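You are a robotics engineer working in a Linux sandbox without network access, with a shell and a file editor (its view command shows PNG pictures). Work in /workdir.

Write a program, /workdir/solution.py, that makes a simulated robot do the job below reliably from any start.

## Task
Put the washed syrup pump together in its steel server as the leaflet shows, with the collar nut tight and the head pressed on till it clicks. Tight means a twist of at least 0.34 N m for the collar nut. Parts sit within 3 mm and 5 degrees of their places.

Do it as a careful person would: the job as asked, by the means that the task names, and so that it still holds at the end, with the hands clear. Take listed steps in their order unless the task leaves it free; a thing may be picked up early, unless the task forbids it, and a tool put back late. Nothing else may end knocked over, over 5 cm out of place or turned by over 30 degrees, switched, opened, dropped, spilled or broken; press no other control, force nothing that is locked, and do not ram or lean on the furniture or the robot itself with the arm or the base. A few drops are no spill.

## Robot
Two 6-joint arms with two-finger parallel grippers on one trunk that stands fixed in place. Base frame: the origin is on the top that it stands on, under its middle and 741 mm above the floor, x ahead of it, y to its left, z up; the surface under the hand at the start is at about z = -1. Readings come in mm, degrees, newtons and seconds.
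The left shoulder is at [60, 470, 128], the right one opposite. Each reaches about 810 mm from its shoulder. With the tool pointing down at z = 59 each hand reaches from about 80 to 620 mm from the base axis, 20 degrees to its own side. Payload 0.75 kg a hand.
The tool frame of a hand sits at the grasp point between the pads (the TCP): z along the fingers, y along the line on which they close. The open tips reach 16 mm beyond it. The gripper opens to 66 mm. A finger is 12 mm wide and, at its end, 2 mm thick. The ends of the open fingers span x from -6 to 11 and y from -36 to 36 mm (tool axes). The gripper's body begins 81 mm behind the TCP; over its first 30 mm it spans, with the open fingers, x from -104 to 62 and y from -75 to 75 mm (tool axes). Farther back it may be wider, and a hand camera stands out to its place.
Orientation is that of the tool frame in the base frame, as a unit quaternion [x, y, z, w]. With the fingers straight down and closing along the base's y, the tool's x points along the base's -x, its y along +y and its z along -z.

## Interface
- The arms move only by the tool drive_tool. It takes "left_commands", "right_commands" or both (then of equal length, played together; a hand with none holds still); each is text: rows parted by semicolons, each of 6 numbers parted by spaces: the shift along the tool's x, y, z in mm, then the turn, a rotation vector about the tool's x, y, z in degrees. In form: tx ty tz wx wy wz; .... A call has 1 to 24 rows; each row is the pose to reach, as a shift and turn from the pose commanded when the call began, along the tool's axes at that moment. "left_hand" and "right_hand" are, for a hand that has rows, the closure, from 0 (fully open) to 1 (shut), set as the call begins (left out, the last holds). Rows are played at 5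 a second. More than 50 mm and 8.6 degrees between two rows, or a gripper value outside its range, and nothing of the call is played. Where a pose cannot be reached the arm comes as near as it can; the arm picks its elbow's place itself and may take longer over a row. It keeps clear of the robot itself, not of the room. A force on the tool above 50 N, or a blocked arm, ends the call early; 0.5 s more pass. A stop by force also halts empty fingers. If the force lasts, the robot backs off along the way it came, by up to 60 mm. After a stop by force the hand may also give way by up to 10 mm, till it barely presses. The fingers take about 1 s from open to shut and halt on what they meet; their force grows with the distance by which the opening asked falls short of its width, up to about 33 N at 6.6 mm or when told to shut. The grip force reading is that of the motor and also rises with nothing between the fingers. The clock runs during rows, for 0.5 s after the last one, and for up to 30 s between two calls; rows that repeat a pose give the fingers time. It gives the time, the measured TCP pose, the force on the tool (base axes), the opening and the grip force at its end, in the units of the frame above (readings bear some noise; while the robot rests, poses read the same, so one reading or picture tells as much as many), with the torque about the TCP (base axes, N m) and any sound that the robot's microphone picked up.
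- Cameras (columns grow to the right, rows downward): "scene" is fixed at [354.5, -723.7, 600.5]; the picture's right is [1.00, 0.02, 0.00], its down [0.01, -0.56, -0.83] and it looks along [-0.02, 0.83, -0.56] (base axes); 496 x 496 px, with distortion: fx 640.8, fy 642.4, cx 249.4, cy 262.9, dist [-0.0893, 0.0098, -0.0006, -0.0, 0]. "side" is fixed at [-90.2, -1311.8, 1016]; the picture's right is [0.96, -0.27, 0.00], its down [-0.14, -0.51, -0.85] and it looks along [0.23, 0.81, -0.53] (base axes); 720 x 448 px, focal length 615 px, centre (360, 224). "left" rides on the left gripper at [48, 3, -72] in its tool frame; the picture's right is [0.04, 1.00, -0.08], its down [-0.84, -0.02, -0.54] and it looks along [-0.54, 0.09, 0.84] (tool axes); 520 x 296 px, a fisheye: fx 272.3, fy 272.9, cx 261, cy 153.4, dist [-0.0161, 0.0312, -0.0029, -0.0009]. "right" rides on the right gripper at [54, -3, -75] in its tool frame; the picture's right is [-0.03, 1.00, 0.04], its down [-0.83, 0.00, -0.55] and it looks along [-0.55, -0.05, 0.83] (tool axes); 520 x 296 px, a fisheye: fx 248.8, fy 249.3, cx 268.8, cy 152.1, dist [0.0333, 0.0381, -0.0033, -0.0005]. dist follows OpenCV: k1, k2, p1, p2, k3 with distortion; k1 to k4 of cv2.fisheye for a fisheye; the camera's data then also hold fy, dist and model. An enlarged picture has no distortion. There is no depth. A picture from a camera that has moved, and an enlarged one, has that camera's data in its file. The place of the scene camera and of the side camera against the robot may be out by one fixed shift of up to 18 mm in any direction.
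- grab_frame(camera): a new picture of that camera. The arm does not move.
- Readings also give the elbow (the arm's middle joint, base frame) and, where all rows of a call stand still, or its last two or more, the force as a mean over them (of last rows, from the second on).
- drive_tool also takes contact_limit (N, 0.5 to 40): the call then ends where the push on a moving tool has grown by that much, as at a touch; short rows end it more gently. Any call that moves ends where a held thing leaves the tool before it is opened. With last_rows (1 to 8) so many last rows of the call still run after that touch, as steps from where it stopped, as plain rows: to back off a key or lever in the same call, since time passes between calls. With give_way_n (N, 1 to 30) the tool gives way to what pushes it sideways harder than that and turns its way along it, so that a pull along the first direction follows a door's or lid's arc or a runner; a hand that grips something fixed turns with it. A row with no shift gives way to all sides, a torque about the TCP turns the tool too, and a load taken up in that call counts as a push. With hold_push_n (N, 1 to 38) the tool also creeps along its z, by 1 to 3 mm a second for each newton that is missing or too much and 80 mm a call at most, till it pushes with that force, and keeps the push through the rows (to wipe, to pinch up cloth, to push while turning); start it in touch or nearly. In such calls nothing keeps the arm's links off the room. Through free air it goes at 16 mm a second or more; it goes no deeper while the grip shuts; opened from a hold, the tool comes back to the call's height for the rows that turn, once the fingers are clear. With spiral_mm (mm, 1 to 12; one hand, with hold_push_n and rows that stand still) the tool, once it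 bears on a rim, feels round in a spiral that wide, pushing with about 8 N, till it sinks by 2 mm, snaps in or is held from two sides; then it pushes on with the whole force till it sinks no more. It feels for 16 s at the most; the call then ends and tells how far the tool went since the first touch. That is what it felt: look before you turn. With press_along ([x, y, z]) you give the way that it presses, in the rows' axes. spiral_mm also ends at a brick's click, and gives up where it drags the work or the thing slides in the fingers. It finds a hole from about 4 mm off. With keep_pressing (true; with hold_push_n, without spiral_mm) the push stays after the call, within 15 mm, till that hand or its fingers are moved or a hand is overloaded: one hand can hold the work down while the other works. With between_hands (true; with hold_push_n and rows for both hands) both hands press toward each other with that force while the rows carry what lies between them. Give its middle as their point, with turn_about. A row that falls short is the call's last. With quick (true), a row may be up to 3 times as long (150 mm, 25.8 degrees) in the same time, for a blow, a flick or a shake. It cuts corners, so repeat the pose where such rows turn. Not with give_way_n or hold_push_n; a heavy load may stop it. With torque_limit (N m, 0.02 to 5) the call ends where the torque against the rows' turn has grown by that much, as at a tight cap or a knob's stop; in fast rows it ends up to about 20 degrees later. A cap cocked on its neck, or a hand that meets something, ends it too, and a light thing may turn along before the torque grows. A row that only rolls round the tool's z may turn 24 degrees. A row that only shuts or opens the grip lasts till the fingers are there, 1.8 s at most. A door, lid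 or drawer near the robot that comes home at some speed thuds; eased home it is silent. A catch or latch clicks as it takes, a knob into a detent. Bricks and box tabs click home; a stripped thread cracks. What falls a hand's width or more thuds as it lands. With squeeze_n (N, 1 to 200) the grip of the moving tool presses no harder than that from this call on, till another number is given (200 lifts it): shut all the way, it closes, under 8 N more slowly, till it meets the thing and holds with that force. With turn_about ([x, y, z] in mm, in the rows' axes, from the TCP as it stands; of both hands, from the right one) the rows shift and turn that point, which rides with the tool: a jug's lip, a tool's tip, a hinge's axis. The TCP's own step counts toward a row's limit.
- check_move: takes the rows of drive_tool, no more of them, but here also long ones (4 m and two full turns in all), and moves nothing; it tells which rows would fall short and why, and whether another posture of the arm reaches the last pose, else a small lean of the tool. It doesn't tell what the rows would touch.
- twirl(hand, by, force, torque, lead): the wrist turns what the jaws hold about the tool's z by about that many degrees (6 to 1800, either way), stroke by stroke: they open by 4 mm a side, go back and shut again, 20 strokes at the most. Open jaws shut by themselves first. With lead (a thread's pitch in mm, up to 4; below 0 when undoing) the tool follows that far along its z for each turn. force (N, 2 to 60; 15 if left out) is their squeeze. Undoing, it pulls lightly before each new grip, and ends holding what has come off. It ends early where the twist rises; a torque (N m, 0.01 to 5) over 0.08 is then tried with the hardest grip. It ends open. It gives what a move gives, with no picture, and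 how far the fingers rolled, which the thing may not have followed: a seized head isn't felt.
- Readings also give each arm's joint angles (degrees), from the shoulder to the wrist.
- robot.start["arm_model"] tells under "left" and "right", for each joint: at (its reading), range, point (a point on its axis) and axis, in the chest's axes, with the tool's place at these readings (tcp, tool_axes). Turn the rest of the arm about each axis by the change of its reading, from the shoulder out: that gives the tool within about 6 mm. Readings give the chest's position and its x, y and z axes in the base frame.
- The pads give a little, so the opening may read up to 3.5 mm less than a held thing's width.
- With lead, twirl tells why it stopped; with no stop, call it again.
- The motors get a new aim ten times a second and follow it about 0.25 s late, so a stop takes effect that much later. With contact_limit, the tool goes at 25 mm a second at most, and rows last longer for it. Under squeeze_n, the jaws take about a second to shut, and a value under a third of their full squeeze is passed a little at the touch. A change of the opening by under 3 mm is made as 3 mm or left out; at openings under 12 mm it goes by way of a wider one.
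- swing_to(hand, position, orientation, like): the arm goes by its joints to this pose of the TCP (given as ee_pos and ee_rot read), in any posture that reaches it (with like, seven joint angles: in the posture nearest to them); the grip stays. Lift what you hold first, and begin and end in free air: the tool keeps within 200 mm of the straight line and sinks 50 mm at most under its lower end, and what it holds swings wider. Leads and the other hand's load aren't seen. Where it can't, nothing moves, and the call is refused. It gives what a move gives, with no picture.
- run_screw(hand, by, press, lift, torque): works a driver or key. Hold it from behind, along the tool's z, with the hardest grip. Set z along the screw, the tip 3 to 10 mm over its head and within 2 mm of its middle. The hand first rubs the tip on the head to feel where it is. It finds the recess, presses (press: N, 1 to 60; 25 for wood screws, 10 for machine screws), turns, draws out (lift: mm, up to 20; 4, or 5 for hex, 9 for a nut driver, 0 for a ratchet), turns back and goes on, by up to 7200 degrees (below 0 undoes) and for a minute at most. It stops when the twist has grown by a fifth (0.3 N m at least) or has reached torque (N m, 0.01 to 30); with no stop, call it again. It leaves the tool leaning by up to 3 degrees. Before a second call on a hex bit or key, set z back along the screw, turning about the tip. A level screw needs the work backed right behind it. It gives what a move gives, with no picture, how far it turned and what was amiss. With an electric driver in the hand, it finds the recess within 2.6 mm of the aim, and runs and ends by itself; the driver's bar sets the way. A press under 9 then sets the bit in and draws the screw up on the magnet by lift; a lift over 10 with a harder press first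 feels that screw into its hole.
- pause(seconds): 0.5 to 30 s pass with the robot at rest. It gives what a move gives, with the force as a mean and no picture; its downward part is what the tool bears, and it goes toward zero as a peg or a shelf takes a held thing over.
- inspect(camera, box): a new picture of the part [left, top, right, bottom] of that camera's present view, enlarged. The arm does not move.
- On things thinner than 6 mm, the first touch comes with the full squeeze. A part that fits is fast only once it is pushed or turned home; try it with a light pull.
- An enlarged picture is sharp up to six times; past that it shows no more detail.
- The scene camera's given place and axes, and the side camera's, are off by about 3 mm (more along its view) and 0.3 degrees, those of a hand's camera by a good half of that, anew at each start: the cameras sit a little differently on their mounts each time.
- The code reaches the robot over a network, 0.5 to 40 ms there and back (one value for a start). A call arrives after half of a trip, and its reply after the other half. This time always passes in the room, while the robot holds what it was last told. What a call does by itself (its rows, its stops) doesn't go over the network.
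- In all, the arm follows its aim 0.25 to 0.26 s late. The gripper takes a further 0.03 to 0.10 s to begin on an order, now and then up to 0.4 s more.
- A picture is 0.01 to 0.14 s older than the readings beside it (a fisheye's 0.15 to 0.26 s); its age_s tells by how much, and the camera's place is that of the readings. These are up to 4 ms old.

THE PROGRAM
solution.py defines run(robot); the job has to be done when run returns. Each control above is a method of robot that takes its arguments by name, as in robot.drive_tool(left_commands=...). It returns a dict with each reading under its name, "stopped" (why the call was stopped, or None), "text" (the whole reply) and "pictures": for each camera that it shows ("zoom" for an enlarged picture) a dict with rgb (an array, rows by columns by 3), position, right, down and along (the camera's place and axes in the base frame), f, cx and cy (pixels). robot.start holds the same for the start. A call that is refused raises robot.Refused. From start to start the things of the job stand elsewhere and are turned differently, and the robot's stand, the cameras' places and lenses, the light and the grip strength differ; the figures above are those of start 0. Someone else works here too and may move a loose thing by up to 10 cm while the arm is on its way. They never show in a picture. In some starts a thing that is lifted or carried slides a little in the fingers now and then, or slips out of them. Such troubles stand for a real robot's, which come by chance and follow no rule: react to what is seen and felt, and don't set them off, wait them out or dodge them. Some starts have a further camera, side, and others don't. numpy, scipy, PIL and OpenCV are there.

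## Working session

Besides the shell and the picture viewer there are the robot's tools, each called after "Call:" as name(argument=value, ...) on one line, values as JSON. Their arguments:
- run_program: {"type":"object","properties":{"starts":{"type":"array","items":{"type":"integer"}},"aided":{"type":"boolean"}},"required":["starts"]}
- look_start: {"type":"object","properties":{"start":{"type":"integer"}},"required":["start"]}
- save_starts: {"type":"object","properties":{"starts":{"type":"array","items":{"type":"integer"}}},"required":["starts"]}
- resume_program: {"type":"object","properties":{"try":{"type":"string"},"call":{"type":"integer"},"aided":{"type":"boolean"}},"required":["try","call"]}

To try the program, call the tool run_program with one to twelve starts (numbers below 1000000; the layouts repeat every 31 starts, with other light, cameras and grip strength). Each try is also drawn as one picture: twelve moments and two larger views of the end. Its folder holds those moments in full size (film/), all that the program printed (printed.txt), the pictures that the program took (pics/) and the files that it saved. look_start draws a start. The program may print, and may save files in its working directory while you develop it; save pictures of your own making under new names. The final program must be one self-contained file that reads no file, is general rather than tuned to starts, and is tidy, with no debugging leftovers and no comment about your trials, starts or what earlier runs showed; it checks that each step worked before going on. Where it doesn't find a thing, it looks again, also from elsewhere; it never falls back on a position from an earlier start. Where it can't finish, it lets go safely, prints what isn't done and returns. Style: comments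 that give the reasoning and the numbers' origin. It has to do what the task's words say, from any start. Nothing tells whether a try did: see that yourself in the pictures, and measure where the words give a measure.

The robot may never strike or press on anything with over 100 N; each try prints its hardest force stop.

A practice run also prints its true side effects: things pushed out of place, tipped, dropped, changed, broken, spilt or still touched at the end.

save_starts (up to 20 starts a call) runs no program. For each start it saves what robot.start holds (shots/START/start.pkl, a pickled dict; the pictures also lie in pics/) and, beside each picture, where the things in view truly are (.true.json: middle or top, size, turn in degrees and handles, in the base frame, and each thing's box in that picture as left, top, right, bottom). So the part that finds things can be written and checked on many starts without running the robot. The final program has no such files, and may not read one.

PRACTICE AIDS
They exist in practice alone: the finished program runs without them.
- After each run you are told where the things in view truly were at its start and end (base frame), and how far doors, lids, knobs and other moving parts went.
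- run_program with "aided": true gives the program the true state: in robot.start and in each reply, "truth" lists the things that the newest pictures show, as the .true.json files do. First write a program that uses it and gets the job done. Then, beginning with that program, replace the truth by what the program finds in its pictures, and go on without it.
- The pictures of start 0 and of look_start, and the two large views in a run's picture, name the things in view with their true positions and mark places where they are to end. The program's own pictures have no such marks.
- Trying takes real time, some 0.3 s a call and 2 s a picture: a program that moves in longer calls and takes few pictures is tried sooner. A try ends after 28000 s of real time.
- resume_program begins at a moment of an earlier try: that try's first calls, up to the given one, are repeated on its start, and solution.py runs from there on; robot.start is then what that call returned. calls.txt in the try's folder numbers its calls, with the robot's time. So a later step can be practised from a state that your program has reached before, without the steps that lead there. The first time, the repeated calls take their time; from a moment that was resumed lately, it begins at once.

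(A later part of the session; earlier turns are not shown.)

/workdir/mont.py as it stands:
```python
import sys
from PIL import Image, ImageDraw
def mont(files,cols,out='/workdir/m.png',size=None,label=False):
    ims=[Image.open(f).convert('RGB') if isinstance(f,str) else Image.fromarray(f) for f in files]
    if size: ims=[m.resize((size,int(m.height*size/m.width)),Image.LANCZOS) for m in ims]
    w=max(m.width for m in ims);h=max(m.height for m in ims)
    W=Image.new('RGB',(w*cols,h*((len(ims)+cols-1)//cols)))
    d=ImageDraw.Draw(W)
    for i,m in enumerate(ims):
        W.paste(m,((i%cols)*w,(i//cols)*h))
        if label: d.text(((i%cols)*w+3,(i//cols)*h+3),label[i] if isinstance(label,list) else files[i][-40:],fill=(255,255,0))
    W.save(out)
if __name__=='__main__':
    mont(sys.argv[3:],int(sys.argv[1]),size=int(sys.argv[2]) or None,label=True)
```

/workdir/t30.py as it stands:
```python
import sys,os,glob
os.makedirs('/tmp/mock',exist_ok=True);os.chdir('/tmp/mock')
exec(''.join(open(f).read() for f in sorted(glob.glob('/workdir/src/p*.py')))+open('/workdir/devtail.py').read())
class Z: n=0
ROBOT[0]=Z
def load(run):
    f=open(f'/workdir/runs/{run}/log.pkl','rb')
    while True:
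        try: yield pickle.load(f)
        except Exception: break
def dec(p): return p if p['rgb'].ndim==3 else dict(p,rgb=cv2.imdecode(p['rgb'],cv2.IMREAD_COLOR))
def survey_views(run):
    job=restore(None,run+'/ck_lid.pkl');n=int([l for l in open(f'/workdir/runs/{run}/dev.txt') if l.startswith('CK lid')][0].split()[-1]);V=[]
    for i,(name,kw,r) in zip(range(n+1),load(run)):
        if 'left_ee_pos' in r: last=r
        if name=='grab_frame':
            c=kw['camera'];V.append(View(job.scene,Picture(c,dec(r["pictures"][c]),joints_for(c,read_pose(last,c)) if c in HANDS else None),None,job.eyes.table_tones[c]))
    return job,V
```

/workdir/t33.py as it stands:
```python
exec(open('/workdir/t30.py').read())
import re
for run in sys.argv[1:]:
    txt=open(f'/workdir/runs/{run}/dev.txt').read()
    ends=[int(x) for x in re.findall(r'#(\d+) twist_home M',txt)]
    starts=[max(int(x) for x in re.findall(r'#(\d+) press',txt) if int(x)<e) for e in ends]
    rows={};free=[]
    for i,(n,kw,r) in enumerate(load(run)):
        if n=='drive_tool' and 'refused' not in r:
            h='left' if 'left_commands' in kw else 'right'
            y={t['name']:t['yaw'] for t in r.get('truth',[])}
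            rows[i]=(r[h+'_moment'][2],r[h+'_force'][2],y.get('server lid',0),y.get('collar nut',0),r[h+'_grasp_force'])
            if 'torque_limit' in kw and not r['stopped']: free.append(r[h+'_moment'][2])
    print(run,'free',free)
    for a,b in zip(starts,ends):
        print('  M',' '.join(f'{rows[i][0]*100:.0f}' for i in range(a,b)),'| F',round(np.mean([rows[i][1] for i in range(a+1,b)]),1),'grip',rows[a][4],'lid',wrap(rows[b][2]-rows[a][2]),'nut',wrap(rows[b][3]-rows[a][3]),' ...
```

```bash
cd /workdir && python3 t33.py 051_start285; grep -v "^  #.*confirm" runs/051_start285/dev.txt | tail -75 | cut -c1-190; cat t57.py
```

```text
051_start285 free [0.03, 0.05, 0.02, 0.05, 0.05, 0.07, 0.04, 0.02, 0.03, 0.04, 0.05, 0.04, 0.04, 0.04, 0.02, 0.03, 0.02, 0.04, 0.02, 0.04, 0.04, 0.04, 0.03, 0.01, 0.02, 0.08, 0.05, 0.06, 0.03, 0.13, 0.21]
  M -6 7 2 -1 2 3 3 0 | F 16.5 grip 32.4 lid 0.0 nut -10.0 rel -162.0
  M 3 21 25 27 30 28 31 35 34 32 34 36 39 26 37 24 34 9 | F 18.6 grip 33.0 lid -14.0 nut -14.0 rel 142.0
  M 9 43 37 38 50 43 18 26 42 46 58 | F 16.4 grip 33.2 lid -4.0 nut -5.0 rel 141.0
  #29 r nut:90/130/0.2 lid:71/55/1.2 plu:72/32/2.1
#29 check_mouth nut off [0.35 0.2  4.72] tilt 0.1 lean -1.2 mid [ 3.98 -0.03  8.53] 
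  #34 r nut:86/131/0.1 lid:73/51/1.2 plu:62/34/0.2
#34 check_mouth nut off [-0.09 -0.09  3.72] tilt 0.3 lean -1.2 mid [ 3.98 -0.03  8.52] 
#35 press firm False miss [-0.17 -0.06 -1.66 -0.03  0.34  0.03] F [1.4, 0.7, 2.9] 
  #36 r nut:79/126/0.5 plu:90/62/1.3
#36 check_mouth nut off [-0.04  0.27 -6.4 ] tilt 1.1 lean -0.4 mid [ 3.9  -0.06  8.46] 
#36 enter nut  
#49 press firm False miss [-0.21  0.81 -0.49  0.12  0.09 -0.04] F [0.4, 1.0, 2.3] 
#50 stroke right [ 7.  0. 37. 90.] 
#50 stroke left [inf  0.  0.  0.] 
#50 stroke right [ 7.  0. 37. 90.] 
#50 stroke right [ 7.  0. 37. 90.] 
  #54 r nut:82/115/1.0 plu:98/40/0.6
#58 regrip_nut z 23.8 off [-0.06  0.08] tilt 0.6 yaw -25.0 server 11.9 open 51.8 
#64 stroke right [ 7.  0. 37. 90.] 
  #69 r nut:84/116/0.9
#78 regrip_nut z 23.3 off [0.14 0.09] tilt 0.6 yaw -25.0 server 11.9 open 51.5 
#84 stroke right [ 7.  0. 37. 90.] 
  #89 r nut:83/118/1.7
#91 regrip_nut z 22.5 off [0.32 0.3 ] tilt 0.5 yaw -25.0 server 11.9 open 51.5 
#97 stroke right [ 7.  0. 37. 90.] 
  #102 r nut:86/116/1.4
#104 regrip_nut z 21.4 off [ 0.27 -0.01] tilt 0.5 yaw -25.0 server 11.9 open 51.5 
#110 stroke right [ 7.  0. 37. 90.] 
  #115 r nut:83/116/1.6
#117 regrip_nut z 20.5 off [0.45 0.1 ] tilt 0.5 yaw -25.0 server 11.9 open 51.5 
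#122 heard None stopped stopped in row 4 (right hand): the torque grew by the amount asked; the commanded pose is now the measured one
#122 steadying left (array([ 364., -155.,  103.]), -40, 55, array([-71.,  47.,  56.,  45.,  37., -62.])) 
  #126 r nut:81/117/1.5
#132 regrip_nut z 19.9 off [0.29 0.13] tilt 0.5 yaw -25.0 server 11.9 open 51.8 
#132 steadying left (array([ 365., -154.,  103.]), -40, 55, array([-70.,  47.,  56.,  45.,  37., -62.])) 
  #137 l rin:94/50/0.8 ser:94/54/0.8 plu:92/51/1.8
#137 steadying left (array([ 365., -152.,  103.]), -39, 55, array([-70.,  47.,  57.,  46.,  37., -63.])) 
  #140 l ser:97/65/0.7 plu:96/46/4.2
  #142 l ser:96/94/1.4
#163 press firm True miss [ 1.17 -2.72 17.49 -0.24 -0.31  0.05] F [-2.1, 4.9, 14.4] 
#178 press firm True miss [ 0.09  0.08  3.98  0.02 -0.25 -0.01] F [0.1, 0.0, 13.6] 
#186 twist_home M [-0.11, 0.02, 0.01] 
#192 stroke right [ 7.  0. 37. 90.] 
  #196 r nut:87/115/0.8
#199 regrip_nut z 19.6 off [ 0.04 -0.13] tilt 0.6 yaw -25.0 server 10.6 open 52.6 
#202 steadying left (array([ 365., -152.,  103.]), -39, 55, array([-70.,  47.,  57.,  46.,  37., -63.])) 
  #206 r nut:84/115/0.9
#208 regrip_nut z 19.3 off [0.08 0.05] tilt 0.6 yaw -25.0 server 10.6 open 53.3 
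#208 steadying left (array([ 366., -151.,  103.]), -39, 55, array([-70.,  47.,  58.,  46.,  37., -63.])) 
  #213 l ser:92/65/4.0 plu:96/47/3.4
#213 steadying left (array([ 366., -151.,  103.]), -39, 55, array([-70.,  47.,  58.,  46.,  37., -63.])) 
  #216 l rin:91/89/2.1 plu:85/53/3.6 ser:100/48/3.8
  #218 l ser:51/95/4.2
#226 press firm False miss [-0.22  1.53 -6.36  0.73  0.75  0.02] F [0.3, -0.6, 1.6] 
#230 press firm True miss [ 1.12  0.97  3.54  0.27 -0.24 -0.01] F [3.2, 1.4, 14.0] 
#248 twist_home M [-0.07, -0.2, -0.02] 
#254 stroke right [ 7.  0. 37. 90.] 
  #258 r nut:85/116/2.6
#261 regrip_nut z 19.2 off [0.64 0.17] tilt 0.6 yaw -25.0 server 10.6 open 52.9 
#262 heard None stopped stopped in row 4 (right hand): the torque grew by the amount asked; the commanded pose is now the measured one
#262 steadying left (array([ 369., -148.,  103.]), -39, 55, array([-70.,  46.,  58.,  46.,  36., -63.])) 
  #266 r nut:81/116/1.1
#275 regrip_nut z 19.3 off [0.14 0.07] tilt 0.5 yaw -25.0 server 10.6 open 52.9 
#275 steadying left (array([ 369., -147.,  103.]), -39, 55, array([-70.,  46.,  58.,  46.,  36., -63.])) 
  #280 l ser:98/63/1.8 plu:87/47/3.8 rin:93/43/0.7
#280 steadying left (array([ 358., -176.,  102.]), -41, 60, array([-72.,  50.,  53.,  54.,  35., -69.])) 
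  #284 l rin:88/60/1.0 ser:92/48/0.4
  #286 l ser:92/93/1.7
#304 press firm True miss [ 0.81 -1.13 17.66 -0.75 -0.6  -0.21] F [1.3, -4.0, 13.4] 
#310 press firm True miss [ 0.1   0.29  4.01  0.06 -0.1   0.15] F [0.3, -0.9, 15.9] 
#321 twist_home M [0.15, 0.05, 0.0] 
#333 seat nut  cpu28
  #334 r hea:85/184/0.6 nut:87/117/1.7 plu:75/107/1.8 ser:99/69/1.3
  #338 r ser:98/127/2.0 nut:91/123/1.0 plu:88/102/2.0 cyl:0/0/0.0! lid:0/0/0.0!
#338 overview  
  #339 r nut:81/123/1.0 plu:94/49/0.5
#339 measure nut True z 19.1 off [ 0.16 -0.14] tilt 0.4 yaw -25.1 
#339 check_seat nut z 19.2 off [0. 0.] tilt 0.0 yaw 0.0 seated True TRUE [([427.0, -193.0, 114.0], -2.0, 0, [103.0, 126.0])] 
"""RUN a b: pos, force, joints per call"""
exec(open('/workdir/t30.py').read())
run,a,b=sys.argv[1],int(sys.argv[2]),int(sys.argv[3])
for i,(n,kw,r) in zip(range(b+1),load(run)):
    if a<=i and n=='drive_tool' and 'refused' not in r:
        h='left' if 'left_commands' in kw else 'right';rows=kw[h+'_commands'].split(';');d=np.array(rows[-1].split(),float)
        print(i,len(rows),(read_pose(r,h)[:3,:3]@d[:3]).round(1),r[h+'_ee_pos'],'F',r[h+'_force'],joints_for(h,read_pose(r,h))[[1,2,4]].round(1),(r['stopped'] or '')[:16])
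```

View /workdir/runs/051_start285/film.png

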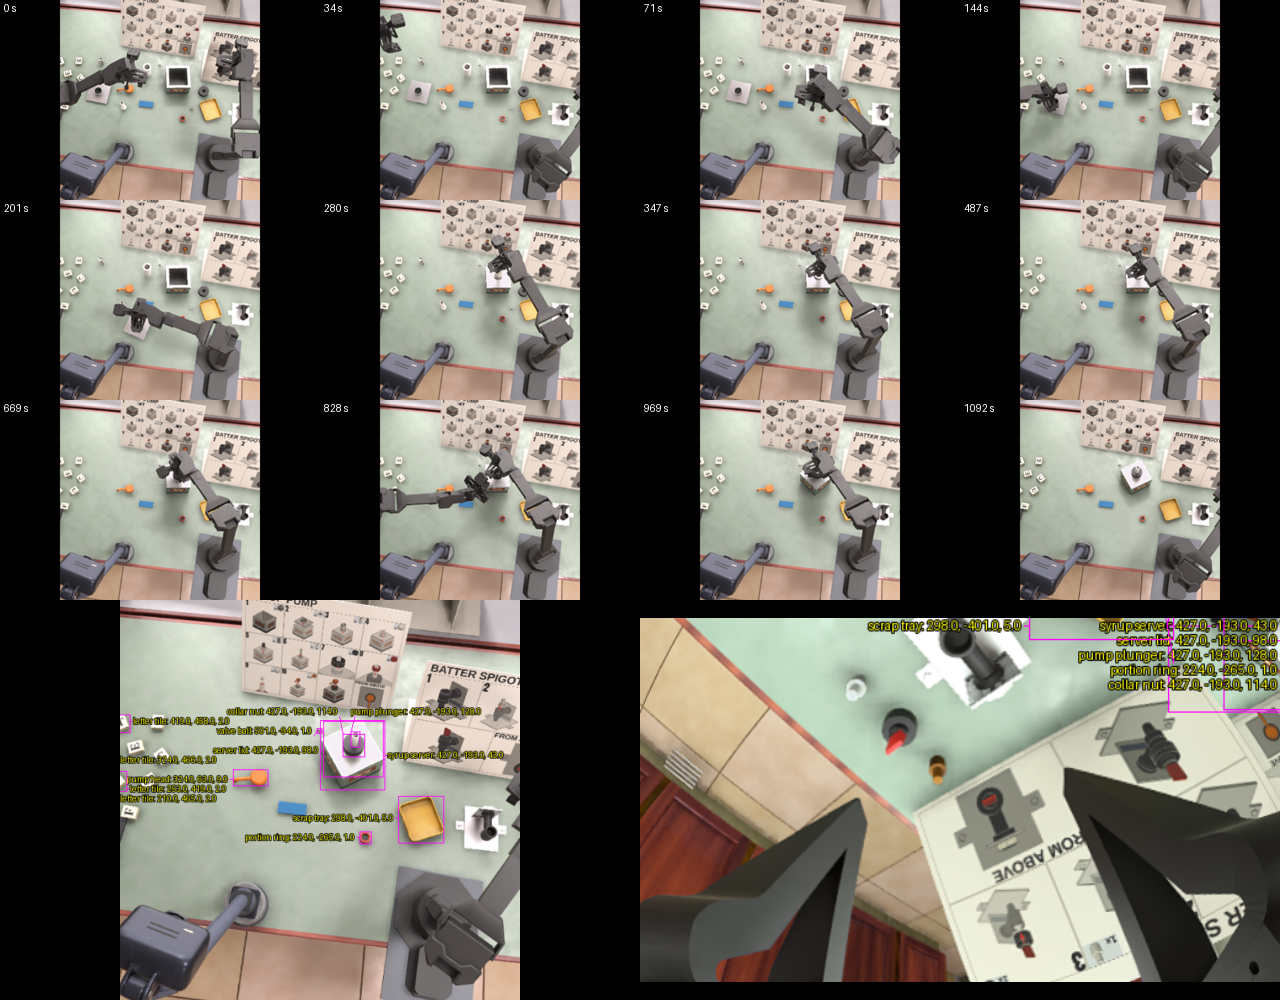

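```bash
cd /workdir && python3 t57.py 051_start285 140 192; python3 mont.py 3 520 runs/051_start285/v0140.jpg runs/051_start285/v0142.jpg runs/051_start285/v0286.jpg; python3 t33.py 048_start250 048_start255 047_start224 043_start141 043_start138 043_start131 044_start158| grep free | sed 's/0\.0//g;s/0\.//g;s/,//g'
```

```text
141 8 [ 85.  -66.4 -35.5] [353.5, -133.8, 124.6] F [-2.4, 7.3, 0.6] [41.8 58.9 41.7] 
143 6 [ 18.  -14.1  -9. ] [372.3, -147.1, 114.5] F [-2.4, 7.3, 0.7] [45.7 55.8 38.2] 
144 6 [ -5.9  -0.2 -17.8] [371.8, -149.5, 105.4] F [-0.5, 0.2, 4.0] [46.8 55.9 37.5] 
145 2 [-0.   0.  -3.5] [371.9, -150.3, 105.3] F [0.7, -3.0, 4.7] [46.7 56.3 36.8] 
146 2 [ 0.1  0.1 -3.5] [372.0, -151.3, 105.3] F [0.7, -3.6, 7.8] [46.8 56.4 36.4] 
147 2 [ 0.1  0.6 -2.6] [371.7, -151.2, 105.3] F [-1.4, 3.9, 8.4] [46.8 56.2 36.6] 
148 2 [ 0.   1.2 -2.3] [372.0, -150.8, 105.3] F [-0.8, 2.5, 9.7] [46.8 56.2 36.8] 
149 2 [-0.1  0.9 -1.7] [370.8, -150.6, 105.0] F [0.3, -0.1, 12.4] [46.7 56.4 36.8] 
150 2 [ 0.6  0.5 -1. ] [371.3, -150.0, 105.4] F [-0.8, 3.9, 11.5] [46.6 56.4 36.9] 
151 2 [ 0.3  0.6 -1. ] [371.3, -150.0, 105.4] F [0.3, -0.6, 11.2] [46.7 56.2 37.1] 
152 2 [ 0.4  0.2 -1. ] [371.1, -149.8, 105.4] F [-0.7, 3.9, 11.7] [46.7 56.1 37.3] 
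153 2 [ 0.3  0.5 -1. ] [371.1, -149.8, 105.4] F [1.0, -4.8, 12.5] [46.7 56.  37.4] 
154 2 [ 0.5 -0.4 -1. ] [371.3, -149.8, 105.4] F [1.7, -3.8, 11.3] [46.7 56.2 37.2] 
155 2 [ 0.5 -0.3 -1. ] [371.3, -149.8, 105.4] F [-1.5, 1.7, 11.5] [46.7 56.2 37.2] 
156 2 [ 0.2  0.3 -1. ] [371.2, -149.7, 105.4] F [-1.9, 4.6, 12.7] [46.7 55.9 37.5] 
157 2 [ 0.2  0.5 -1. ] [372.2, -149.0, 105.2] F [-1.5, 1.8, 13.4] [46.7 56.1 37.4] 
158 2 [-0.3 -0.1 -1. ] [372.2, -149.0, 105.2] F [-0.7, -0.1, 13.0] [46.6 56.1 37.3] 
159 2 [-0.2 -0.3 -1. ] [372.2, -149.0, 105.2] F [-1.5, 4.2, 12.8] [46.6 56.1 37.3] 
160 2 [-0.3  0.1 -1. ] [373.4, -148.9, 105.2] F [0.5, -1.0, 13.0] [46.8 56.1 37.3] 
161 2 [-0.7 -0.4 -1. ] [373.2, -149.1, 105.2] F [-0.7, 4.4, 13.0] [46.8 56.1 37.2] 
162 2 [-0.7  0.2 -1. ] [373.5, -149.1, 105.2] F [0.9, -1.3, 14.4] [46.9 55.9 37.5] 
163 2 [-0.7 -0.3 -1. ] [372.0, -150.1, 105.1] F [-2.1, 4.9, 14.4] [46.9 55.6 37.6] 
164 2 [ 0.2  0.2 -3.5] [425.5, -198.6, 124.6] F [5.7, 2.7, 3.3] [21.1 80.8 78.8] 
165 2 [ 0.5  0.2 -3.4] [425.5, -198.6, 124.6] F [3.5, 1.5, 6.2] [21.  80.9 78.6] 
166 2 [ 0.3  0.1 -1.9] [425.5, -198.6, 124.6] F [2.2, 1.0, -0.5] [21.  81.  78.5] 
167 2 [ 0.1  0.1 -3.5] [425.5, -198.6, 124.5] F [-0.6, -1.8, 10.0] [21.  81.1 78.5] 
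168 2 [-0.1 -0.2 -1. ] [425.5, -198.5, 124.5] F [-3.3, -2.9, 6.4] [21.1 80.9 78.6] 
169 2 [-0.4 -0.3 -1.8] [425.5, -198.5, 124.5] F [-1.7, -1.6, 5.8] [21.1 80.9 78.6] 
170 2 [-0.2 -0.2 -2.1] [425.5, -198.5, 124.5] F [-1.2, -1.2, 8.2] [21.  81.  78.5] 
171 2 [-0.1 -0.2 -1. ] [425.5, -198.5, 124.6] F [-1.0, -0.9, 6.8] [21.  81.  78.5] 
172 2 [-0.1 -0.1 -1.6] [425.5, -198.5, 124.6] F [0.3, 1.0, 7.8] [21.  81.  78.5] 
173 2 [ 0.   0.1 -1.1] [425.5, -198.5, 124.6] F [-3.3, -2.4, 4.8] [21.  81.  78.5] 
174 2 [-0.3 -0.3 -2.6] [425.5, -198.5, 124.6] F [-2.0, -1.7, 8.6] [21.  81.  78.5] 
175 2 [-0.2 -0.2 -1. ] [425.5, -198.5, 124.6] F [-2.3, -2.7, 9.0] [21.  81.  78.5] 
176 2 [-0.2 -0.3 -1. ] [425.5, -198.5, 124.6] F [-1.4, -2.6, 9.7] [21.  81.  78.5] 
177 2 [-0.1 -0.3 -1. ] [425.6, -198.5, 124.6] F [-5.1, -2.7, 10.4] [21.2 80.6 79. ] 
178 2 [-0.5 -0.3 -1. ] [425.6, -198.5, 124.6] F [0.1, 0.0, 13.6] [21.2 80.6 79. ] 
179 3 [ 0.1 -0.   0.2] [425.6, -198.5, 124.6] F [0.0, -0.3, 12.4] [21.3 80.6 79. ] 
180 3 [ 0.1 -0.1 -0.1] [425.7, -198.6, 124.6] F [-3.8, -3.1, 11.2] [21.3 80.6 79.1] 
181 3 [ 0.1 -0.1 -0.9] [425.8, -198.6, 124.6] F [-1.5, 0.1, 13.2] [21.4 80.4 79.3] 
182 3 [ 0.1 -0.1 -1.2] [425.8, -198.7, 124.5] F [0.9, 1.3, 20.8] [21.3 80.6 79. ] 
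183 3 [ 0.1 -0.1 -0. ] [425.9, -198.7, 124.5] F [0.1, 1.1, 16.5] [21.3 80.5 79. ] 
184 3 [ 0.1 -0.1 -1.9] [426.0, -198.8, 124.6] F [0.0, -1.5, 16.9] [21.2 80.6 78.9] 
185 3 [ 0.1 -0.2 -2.5] [425.8, -198.8, 124.4] F [-0.9, -0.9, 24.5] [21.  81.  78.5] 
186 2 [ 0.7  2.6 27. ] [425.8, -198.8, 124.3] F [3.8, 2.9, 4.2] [21.  81.  78.4] 
187 2 [ 2.6 -4.8 47.2] [372.7, -150.9, 108.2] F [-2.2, 5.8, -1.0] [46.9 55.3 37.6] 
188 5 [ 0.5 -1.5 33. ] [373.3, -151.0, 120.3] F [2.1, -6.3, -1.7] [46.6 53.3 39.7] 
189 11 [-79.2  65.1  76.5] [279.3, -76.2, 159.1] F [2.9, -7.5, 0.7] [29.6 66.4 58.7] 
190 24 [-386.4  411.   247.1] [351.0, 529.8, 292.1] F [4.4, 1.4, 2.7] [-17.5  96.7  90.6] 
191 5 [-69.9  25.5   3.5] [281.7, 563.3, 294.6] F [3.3, 1.0, 2.4] [-26.4 103.1  95.2] 
192 4 [ 5.1  2.7 -0.5] [281.8, 564.9, 294.6] F [-2.3, 0.1, -4.0] [-25.9 102.7  95.7] 
048_start250 free [13 11 4 11 11 14 18 9 6 11 9 13 18 13 4 7 9 12 13 12 7 12 13 11 13 16 6 11 1 2 18 15 5 12 8 17 14 11 7 1 12 16 18 36]
048_start255 free [6 9 11 7 8 9 4 6 2 4 6 9 4 9 9 5 1 5 8 5 7 2 7 7 6 5 7 -2 4 9]
047_start224 free [8 9 7 6 9 12 5 1 1 7 6 9 6 9 9 9 8 11 8 8 5 11 7 9  1 8 5 5 4 5 7 7 8 3 8 5 9 5 5 8 12]
043_start141 free [6 1 2 7 7 12 6  7 9 8 8 2 7 15 11 5 2 6 8 1 7  1 1 11 6 5 11 13 1 8 2 8 12 13 32]
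043_start138 free [4 8 7 1 2 5 6 4 5 7 7 1 1 3 9 5 9 7 7 3 7 6 4 6 8 5 8 4 6 4 4 6 8 18]
043_start131 free [7 9 14 9 8 9 7 9 7 6 12 9 8 9 11 8 8 11 6 1 1 8 7 8 1 11 18 1 14 13 5 11 9 3 14 1 8 7 26]
044_start158 free [9 7 11 8 8 11 9 7 7 6 9  9 8 6 7 6 4 7 7 6 7 8 11 8 8 7 8 11 5 7 5]
```

View /workdir/m.png

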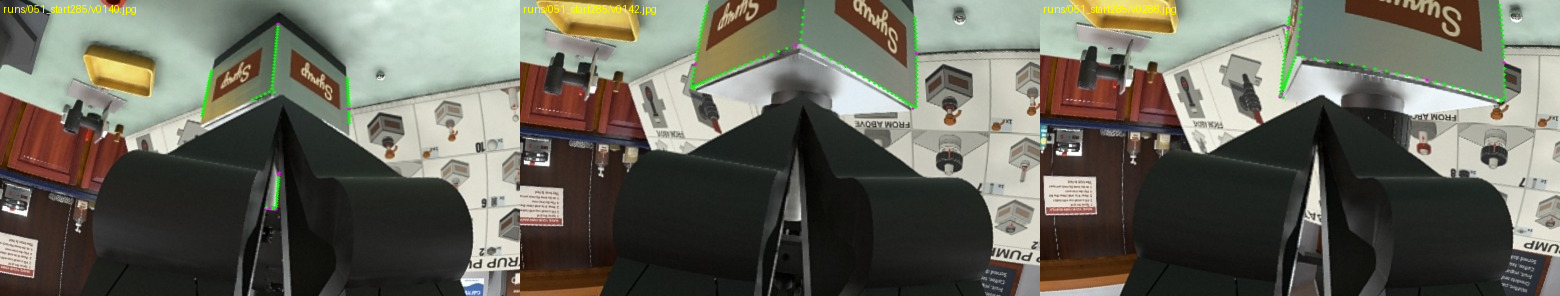

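```bash
cd /workdir; ls; wc -l src/*.py; diff -r src_v10 src | head -400
```

```text
__pycache__
build.py
core.py
devtail.py
dv.py
e1.py
e10.py
e11.py
e12.py
e13.py
e14.py
e15.py
e16.py
e2.py
e3.py
e4.py
e5.py
e6.py
e7.py
e8.py
e9.py
ed.py
full.py
geo.pkl
geo0.py
lib0.py
m.png
m0.png
m10.png
m2.png
m3.png
mock.py
mon.sh
mon.txt
mont.py
old_devtail.py
old_p7.py
pics
plot.py
poses.pkl
replay.py
rp.py
runs
sh.py
shots
solution.py
src
src_v1
src_v10
src_v2
src_v3
src_v4
src_v5
src_v6
src_v7
src_v8
src_v9
start0
t1.py
t10.py
t11.py
t12.py
t13.py
t14.py
t15.py
t16.py
t17.py
t18.py
t19.py
t2.py
t20.py
t21.py
t22.py
t23.py
t24.py
t25.py
t26.py
t27.py
t28.py
t29.py
t3.py
t30.py
t31.py
t32.py
t33.py
t34.py
t35.py
t36.py
t37.py
t38.py
t39.py
t4.py
t40.py
t41.py
t42.py
t43.py
t44.py
t45.py
t46.py
t47.py
t48.py
t49.py
t5.py
t50.py
t51.py
t52.sh
t53.py
t54.py
t55.py
t56.py
t57.py
t58.py
t59.py
t6.py
t60.py
t61.py
t62.py
t63.py
t64.py
t65.py
t66.py
t67.py
t68.py
t69.py
t7.py
t8.py
t9.py
tt.py
tune.py
x1.py
x2.py
x3.py
x4.py
   313 src/p1_base.py
   240 src/p2_shapes.py
   359 src/p3_filter.py
   187 src/p4_arms.py
   522 src/p5_plan.py
   339 src/p6_find.py
   726 src/p7_job.py
  2686 total
diff -r src_v10/p1_base.py src/p1_base.py
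16c16
< from scipy.spatial import ConvexHull
---
> from scipy.spatial import ConvexHull, KDTree
diff -r src_v10/p5_plan.py src/p5_plan.py
48a49,60
> class TurningHand:
>     """The room that a gripper takes while it turns the nut on by up to 24 degrees from this pose."""
> 
>     def __init__(self, pose):
>         points = np.vstack([BODY_POINTS, finger_points(FULL_OPENING)])
>         self.tree = KDTree(np.vstack([apply(frame(rot_z(-angle) @ pose[:3, :3], pose[:3, 3]), points)
>                                       for angle in (0, 8, 16, 24)]))
> 
>     def distance(self, points):
>         return self.tree.query(points, distance_upper_bound=70)[0] - 4   # the points lie some mm apart
> 
> 
430a443,469
> 
>     @contextlib.contextmanager
>     def minding(self, obstacle):
>         self.fixtures.append(obstacle)
>         try:
>             yield
>         finally:
>             self.fixtures.pop()
> 
>     def steadying(self, hand):
>         """Poses by which the fingertips come from afar to bear on a corner of the lid, or None.
> 
>         The hand leans far back there, so that the other one has room at the nut.
>         """
>         ways, stack = [], self.scene.stack("server")
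>         corners = self.scene.points("lid", circle(62, 10, 8)[1::2])
>         for corner, lean, swing in itertools.product(corners, range(40, 71, 5), range(-36, 37, 12)):
>             outward = corner - SHOULDER[hand]
>             axes = pointing_down(heading(outward) + swing, lean)
>             over = frame(axes, corner - axes @ (0, 0, TIP_Z) + 15 * UP)
>             afar = frame(pointing_down(heading(outward) + swing, 35), over[:3, 3] - 140 * axes[:, 2] - 30 * UP)
>             way = [afar, *between(afar, over, 30, 7), shifted(over, -15 * UP)]
>             cost = self.strain(hand, way[-1:]) + norm(outward) / 100
>             if cost < np.inf and (room := min(self.room(hand, pose, 0, stack) for pose in way)) > 6:
>                 ways.append((cost + self.strain(hand, way) + 40 / room, way))
>         cost, way = min(ways, key=lambda pair: pair[0], default=(np.inf, None))
>         return way if cost < np.inf else None
diff -r src_v10/p7_job.py src/p7_job.py
37a38,41
>     @property
>     def idle_arm(self):
>         return next(arm for arm in self.arms.values() if arm is not self.arm)
> 
39,40c43
<         if self.arm.hand != hand:
<             self.park(self.arm)
---
>         self.park(self.idle_arm if self.arm.hand == hand else self.arm)
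527a531,570
>     def approach_lid(self, arm):
>         """Go to where the way to the lid's corner begins, and tell that way. A look may show the server turned."""
>         for _ in range(2):
>             if way := self.plan.steadying(arm.hand):
>                 arm.grip(0)
>                 self.travel(arm, way[0])
>                 self.eyes.see_all(self.eyes.view(arm.hand).picture)
>         return way
> 
>     @contextlib.contextmanager
>     def steadied(self):
>         """While this lasts, the idle hand holds the lid down if it can, so that the server does not turn along."""
>         arm, way = self.idle_arm, None
>         with self.plan.minding(TurningHand(self.arm.pose)):
>             try:
>                 with contextlib.suppress(NoWay):
>                     way = self.approach_lid(arm)
>                 if way:
>                     arm.glide(way[-3], step=25)
>                     self.eyes.see_all(self.eyes.view(arm.hand).picture)
>                     arm.glide(way[-2], step=12)
>                     arm.glide(shifted(way[-1], 3 * UP), step=6, free=False)
>                     arm.press(shifted(way[-1], -10 * UP), 13)
>                 yield
>             finally:
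>                 if way:
>                     arm.relax()
>                     arm.glide(shifted(arm.pose, 15 * UP), step=8, free=False)
>                     arm.glide(way[0], step=20)
>                 self.park(arm)
> 
>     def twisting_angle(self, stroke):
>         """From where in the stroke to twist the nut home, so that the idle hand has room."""
>         lean, middle, half = stroke
>         for angle in np.clip((20, -10, 50), 20 - half, half):
>             with self.plan.minding(TurningHand(self.plan.tool_on("nut", pointing_down(middle + angle, lean)))):
>                 if self.plan.steadying(self.idle_arm.hand):
>                     break
>         return angle
> 
561c604
<                 self.regrip_nut(arm, stroke, min(half, 20))
---
>                 self.regrip_nut(arm, stroke, self.twisting_angle(stroke))
563,564c606,608
<                     if self.twist_home(arm, wanted):
<                         self.fastened.add("nut")
---
>                     with self.steadied():
>                         if self.twist_home(arm, wanted):
>                             self.fastened.add("nut")
```

```bash
cd /workdir; sed -n 1,380p src/p7_job.py
```

```text
# ---------------------------------------------------------------------------------------------
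# The job
# ---------------------------------------------------------------------------------------------

class Job:
    """Finds, takes and seats the parts one by one, and checks each before the next."""

    # Tool places (x, y, yaw, lean) of the left hand whose views cover its half of the table twice.
    LOOKOUTS = ((220, 380, -10, -6), (340, 400, -90, -15), (400, 250, -60, 20), (330, 150, -90, 8), (200, 200, 0, -6))
    ATTEMPTS = 8
    TIGHT = 0.34      # N m, as the task asks
    NUT_HOME = 19.2   # the tight nut's height on the lid
    PITCH = 2.0       # of its thread

    def __init__(self, robot):
        self.scene = Scene(robot.start)
        self.arms = {hand: Arm(robot, self.scene, hand) for hand in HANDS}
        self.plan, self.eyes = Planner(self.scene), Eyes(robot, self.scene)
        self.arm = self.arms["left"]   # the one at work; the other is parked
        self.fastened = set()          # the nut once it is tight, the head once it has clicked

    # ----- moving -----

    def travel(self, arm, goal):
        legs = self.plan.route(arm.hand, goal)
        for leg in legs:
            if leg is legs[-1] or norm(step_between(arm.pose, leg[-1])) > 3:
                arm.follow([self.scene.joints_at(arm.hand, pose) for pose in leg], rest=3 if leg is legs[-1] else 1)

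    def park(self, arm):
        side = np.sign(SHOULDER[arm.hand][1])
        pose = frame(pointing_down(side * 25, 10), SHOULDER[arm.hand] + (220, side * 100, 170))
        if norm(step_between(arm.pose, pose)) > 20:
            self.travel(arm, pose)

    @property
    def idle_arm(self):
        return next(arm for arm in self.arms.values() if arm is not self.arm)

    def use(self, hand):
        self.park(self.idle_arm if self.arm.hand == hand else self.arm)
        self.arm = self.arms[hand]
        return self.arm

    def carried(self):
        """The part that a hand holds, or None. That hand is put to work, since the other may have been searching."""
        self.use(next(filter(self.scene.held_by, HANDS), self.arm.hand))
        return self.scene.held_by(self.arm.hand)

    def rise(self, arm, top, more=25):
        """Lift the fingertips straight up past a height, and then as much more as the reach allows."""
        clear = top + 6 - lowest_tip(arm.pose, arm.opening)
        if clear > 0:
            arm.glide(shifted(arm.pose, clear * UP), step=12)
        arm.glide(self.plan.within_reach(arm.hand, shifted(arm.pose, more * UP)), step=20)

    # ----- finding -----

    def views(self, height=335):
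        """Views of the whole table: the scene camera's, and those of the empty hands."""
        yield self.eyes.view("scene")
        for hand in HANDS:
            if not self.scene.held_by(hand):
                arm, side = self.use(hand), np.sign(SHOULDER[hand][1])
                arm.grip(FULL_OPENING)
                for x, y, yaw, lean in self.LOOKOUTS:
                    lookout = frame(pointing_down(side * yaw, lean), (x, side * y, height))
                    if self.plan.room(hand, lookout, FULL_OPENING) > 0:
                        with contextlib.suppress(NoWay):
                            self.travel(arm, self.plan.within_reach(hand, lookout))
                            yield self.eyes.view(hand)

    def survey(self):
        """Map the parts and all else on the table."""
        for hand in HANDS:
            self.park(self.use(hand))
        missing, views = [name for name in PARTS if name not in self.scene.parent], []
        for view in self.views():
            self.eyes.search(view, missing)
            views.append(view)
        self.plan.clutter = Relief(self.scene, views)
        if "server" in missing:
            self.need("server")

    def wider_views(self):
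        """Views for finding a part again: from where the hand is, from above that, from everywhere, from close by."""
        arm, self.eyes.doubtful, visited = self.arm, [], []
        yield self.eyes.view(arm.hand)
        yield self.eyes.view("scene")
        self.rise(arm, self.scene.table, max(0, 270 - arm.pose[2, 3]))
        if not self.scene.held_by(arm.hand):
            arm.grip(FULL_OPENING)
        yield self.eyes.view(arm.hand)
        self.park(arm)
        yield from self.views()
        for _, place in sorted(self.eyes.doubtful, key=lambda pair: -pair[0]):
            if all(norm(place - other) > 40 for other in visited):
                visited.append(place)
                self.look_from(place, overhead=False)
                yield self.eyes.view(self.arm.hand)
        yield from self.views(height=250)

    def find(self, name):
        """Search the table for a part. Tells whether it was found."""
        if name != "server":   # the seats hang on the server, so it stays on the map till it is found anew
            self.scene.forget(name)
        missing = [name]
        for view in self.wider_views():
            self.eyes.search(view, missing)
            lying = view.lying(name, self.plan.clutter) if missing and name in TOPPLED else []
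            if not missing or any(self.eyes.confirm(view, name, pose, True) for _, pose in lying):
                self.plan.clutter.clear(self.scene)
                return True
        return False

    def need(self, name):
        if not self.find(name):
            raise GiveUp(f"the {name} cannot be found")

    def behold(self, arm, name):
        if not self.eyes.look(arm.hand, name)[name]:
            raise Lost(name)

    def check_server(self, fits):
        if not self.eyes.server_stays(fits):
            raise Lost("server")

    def look_from(self, point, overhead):
        """Bring a camera to where it sees a point, best that of the hand at work."""
        for hand in sorted(HANDS, key=lambda hand: hand != self.arm.hand):
            pose = self.plan.viewpoint(hand, point, overhead)
            if pose is not None and not self.scene.held_by(hand):
                self.use(hand).grip(FULL_OPENING)
                self.travel(self.arm, pose)
                return

    def pump_top(self):
        return self.eyes.skin(*self.scene.stack("server"))[:, 2].max()

    def overview(self):
        """Go to where the whole server shows, and fit it with all that is in it."""
        stack, top = self.scene.stack("server"), self.pump_top() - self.scene.table
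        self.look_from(self.scene.points("server", (top + SHAPES["server"].height) / 2 * UP), overhead=False)
        self.check_server(self.eyes.look(self.arm.hand, *(name for name in stack if name in PLAIN_PARTS)))

    # ----- taking -----

    def holds(self, arm, name):
        """The soft pads make the opening read up to 3.5 mm less than the part's width."""
        grasp, scale = grasp_of(name), self.scene.scale
        return grasp.waist * scale - 4.5 < arm.opening < grasp.width * scale + 2

    def entered(self, name):
        """Whether a part is some millimetres into its seat."""
        offset = self.scene.pose(name)[:3, 3] - self.plan.entry_place(name)
        return offset[2] < -3 and norm(offset[:2]) < 8 and (name != "lid" or tilt_of(self.scene.pose(name)) < 2.5)

    def close_on(self, name, arm, axes, at):
        """Go to a part and shut the fingers on it."""
        scene, plan, grasp = self.scene, self.plan, grasp_of(name)
        planned, pad, before = scene.pose(name)[:3, 3], (PAD_X, 0, grasp.depth), scene.snapshot()

        def goal(back=0.0):
            pose = plan.tool_on(name, axes, at)
            return shifted(pose, -back * pose[:3, 2])

        def check():
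            if name == "spring":   # a far picture may have mixed up its coils
                scene.loosen(name, [2, 2, 0, 0, 0, 2])
            if not self.eyes.look(arm.hand, name)[name] or norm(scene.pose(name)[:3, 3] - planned) > 12:
                scene.revert(before)   # or its move would count as an error of the arm
                raise Lost(name)

        arm.grip(plan.opening_for(name))
        above = goal(plan.BACK_OFF + 30)
        self.travel(arm, plan.within_reach(arm.hand, shifted(above, max(0, 135 - above[2, 3]) * UP)))
        view = self.eyes.view(arm.hand)
        self.eyes.search(view, [])
        if view.picture.holds(scene.middle_in(view.picture, name)[0], 25):
            check()
        # Someone may move it while the hand comes, so the last look is from just above it.
        for back in (plan.BACK_OFF, 23):
            arm.glide(goal(back), step=25)
            check()
        arm.glide(goal(10), step=10)
        arm.settle(goal(5), pad, np.array([1.5, 1.5, 2, 2, 2, 3]), tries=3)
        arm.settle(goal(), pad, np.array([1.0, 1.0, 1.0, 2, 2, 3]), tries=5)
        arm.grip(0, grasp.force)
        if not self.holds(arm, name):
            raise Trouble(f"the fingers missed the {name}")

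    def take(self, name, hand, *way):
        scene, arm, planned = self.scene, self.use(hand), self.plan.tool_on(name, *way)
        try:
            self.close_on(name, arm, *way)
        except Trouble:
            self.plan.failed.append((hand, planned))
            raise
        held = inverse(arm.pose) @ scene.pose(name)
        held[1, 3] -= apply(held, pinched(name, held))[1]   # the fingers centre it
        droop = tilt_of(scene.pose(name)) / 10   # a part that lay may swing down between the pads
        scene.put(name, arm.hand, held, [1.2, 0.3, 1.2, 1.2, 2.5 + droop, 1.5], pinched(name, held))
        if not self.entered(name):
            arm.glide(shifted(arm.pose, 30 * UP), step=12)
        self.behold(arm, name)

    def lean_and_twist(self, name):
        return lean_and_twist(self.scene.relative(name))

    def check_grip(self, arm, name):
        self.eyes.doubt_grip(name)
        self.behold(arm, name)

    def set_down(self, name, arm):
        """Put the held part on a free spot, for the other hand or for another grip."""
        scene, stand = self.scene, self.plan.stand_for(arm.hand, name, self.scene.relative(name))
        if stand is None:
            raise Trouble(f"no place to put the {name} down")

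        def goal(height):
            return shifted(holder(scene.relative(name), stand), (scene.table + height) * UP)

        self.travel(arm, goal(25))
        self.eyes.search(self.eyes.view(arm.hand), [])
        self.check_grip(arm, name)
        arm.glide(goal(6), step=10)
        arm.settle(goal(4), scene.relative(name)[:3, 3], np.array([3, 3, 2, 1, 1, 4.0]))
        arm.press(goal(-4), 7)
        arm.relax()
        level = holder(scene.relative(name), stand) @ scene.relative(name)
        pose = nudged(level, step_between(level, scene.pose(name)) * (1, 1, 0, 0, 0, 1))
        arm.grip(self.plan.opening_for(name))
        scene.put(name, "table", pose, [2, 2, 0, 0, 0, 3])
        self.rise(arm, self.eyes.skin(name)[:, 2].max())
        self.behold(arm, name)

    def choose_ball(self):
        """The balls are alike. The one that is harder to get at waits till the table is clearer."""
        if (self.scene.parent.get("inlet ball", "table") == "table"
                and self.plan.grip_cost("outlet ball") < self.plan.grip_cost("inlet ball") - 0.5):
            self.scene.swap("inlet ball", "outlet ball")

    def drag_server(self):
        """If the server shuts a part in, drag it aside while it is empty. Pushed higher up, it would tip."""
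        scene, shift = self.scene, self.plan.server_shift()
        if shift is None:
            return
        _, hand, *way = self.plan.wall_grip(shift)
        arm = self.use(hand)
        self.close_on("server", arm, *way)
        start = arm.pose
        arm.glide(shifted(start, shift), step=4, free=False)
        arm.press(shifted(arm.pose, -10 * UP), 5)
        arm.relax()
        scene.nominal["server"] = shifted(scene.nominal["server"], (arm.pose - start)[:3, 3] * (1, 1, 0))
        scene.shaken(4)
        arm.grip(self.plan.opening_for("server"))
        self.rise(arm, scene.table + SHAPES["server"].height)
        self.overview()

    def make_room(self, name):
        """Free a part that is hemmed in, by putting its neighbour elsewhere."""
        blocker = self.plan.blocker(name)
        way = blocker and self.plan.relay(blocker)
        if way:
            self.take(blocker, *way)
            self.set_down(blocker, self.arm)

    def fetch(self, name):
        """Get a part into a hand that can seat it."""
        if self.carried() not in (None, name):
            self.set_down(self.carried(), self.arm)
        if name in ("lid", "inlet ball") and self.scene.parent.get(name) not in HANDS:
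            self.choose_ball()
        if self.scene.stack("server") == ["server"] and not self.carried():
            self.drag_server()
        for _ in range(4):
            if name not in self.scene.parent:
                self.need(name)
            if self.scene.parent[name] == "table" and self.plan.grip_cost(name) == 10:
                self.make_room(name)
            if self.scene.parent[name] not in HANDS:
                self.take(name, *self.plan.way_for(name))
            if self.entered(name) or self.plan.place_yaw(self.arm.hand, name, *self.lean_and_twist(name))[0] < np.inf:
                return
            self.set_down(name, self.arm)
        raise Trouble(f"no grip on the {name} suits its seat")

    # ----- seating -----

    def aim(self, name, place, yaw):
        """The tool's pose at which the held part is upright at the place; lid and spout square to the server."""
        square = wrap(heading(self.scene.pose("server")[:, 0]) - self.lean_and_twist(name)[1] - yaw, 90)
        return holder(self.scene.relative(name), frame(rot_z(yaw + square * (name in SQUARED)), place))

    def check_mouth(self, arm, name):
        """See the held part and the mouth in one picture, so that the arm's error drops out.

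        The lid hides its mouth; there the other parts on the table serve as landmarks.
        """
        mouth = SEATS[name].mouth
        if name == "lid":
            fits = self.eyes.see_all(self.eyes.view(arm.hand).picture, [name])
        else:
            skin = shape_of(mouth).skin
            top = self.scene.points(mouth, skin[skin[:, 2] > skin[:, 2].max() - 25])
            fits = self.eyes.look(arm.hand, name, mouth, points=np.vstack([self.eyes.skin(name), top]), margin=14)
            self.check_server(fits)
        if not fits[name]:
            raise Lost(name)

    def bring(self, name, arm):
        """Carry the held part over its seat, by way of a place nearby from which the mouth shows well."""
        plan, seat, hand = self.plan, SEATS[name], arm.hand
        yaw = plan.place_yaw(hand, name, *self.lean_and_twist(name))[1]

        def above(height):
            return self.aim(name, plan.entry_place(name, height + seat.lip), yaw)

        poses = [plan.within_reach(hand, shifted(above(22), rot_z(yaw) @ (ahead, aside, 0)))
                 for ahead in (-70, -40, -15, 12, 35) for aside in (0, -20, 20, -45, 45, -75, 75, -105, 105)]
        seen = np.array([self.eyes.top_seen(hand, pose, seat.mouth) for pose in poses])
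        costs = [plan.carry_cost(hand, pose) + norm(step_between(above(22), pose)) / 45 for pose in poses]
        self.travel(arm, poses[np.argmin(costs - 6 * seen / max(seen.max(), 1))])
        self.scene.shaken()
        self.check_grip(arm, name)
        self.eyes.see_all(self.eyes.view(hand).picture, [seat.mouth])
        if name == "lid":
            self.behold(arm, "server")
        else:
            self.check_mouth(arm, name)
        if norm(step_between(arm.pose, above(22))) > 45:
            arm.glide(above(22), step=15)
        arm.glide(above(12), step=15)
        if seat.lip:
            self.check_mouth(arm, name)
        return yaw

    def enter(self, name, arm):
        """Line the held part up and lower it into its seat. If it lands on the rim, try beside."""
        plan, seat, yaw = self.plan, SEATS[name], self.bring(name, arm)
        slack = seat.slack * np.array([1, 1, 3, 2, 2, 2 if name in SQUARED else 10])
        lowest = (plan.release_place(name) - plan.entry_place(name))[2]
        beside = 2.4 if name == "lid" else 1.3   # the lid is lined up without its mouth in sight
        asides, nudge = [np.zeros(3), *circle(beside, 0, 6)], np.zeros(3)
        while asides:
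            aside = asides.pop(0)

            def goal(height):
                return self.aim(name, plan.entry_place(name, max(height, lowest)) + aside, yaw)

            arm.glide(goal(5), step=10)
            for looks in range(4):
                self.eyes.doubt_grip(name, 0.2)
                self.check_mouth(arm, name)
                lip = apply(self.scene.relative(name), seat.lip * UP)
                miss = arm.miss(goal(3), lip)
                if norm(miss) > 12:
                    raise Trouble(f"the {name} has shifted")
                if looks and norm(miss / slack) < 1.3:
                    break
                arm.settle(goal(3), lip, slack)
            if lowest > 0:
                return
            if arm.glide(goal(-4), step=4, free=False):
                raise Trouble(arm.reply["stopped"])
            if not arm.press(goal(-5), seat.force) or name == "plunger":   # its seal drags from 4.7 mm on
                self.eyes.doubt_grip(name)   # on the rim it may have tipped or slid in the fingers instead
                self.check_mouth(arm, name)
                if self.entered(name):
                    return
            nudge += arm.reply[arm.hand + "_force"]   # the rim's chamfer pushes toward the middle
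            asides.sort(key=lambda aside: -aside @ nudge)
            self.scene.shaken()
            self.eyes.doubt_grip(name)
        raise Trouble(f"the {name} does not go in")

    def left_in_seat(self, name):
```

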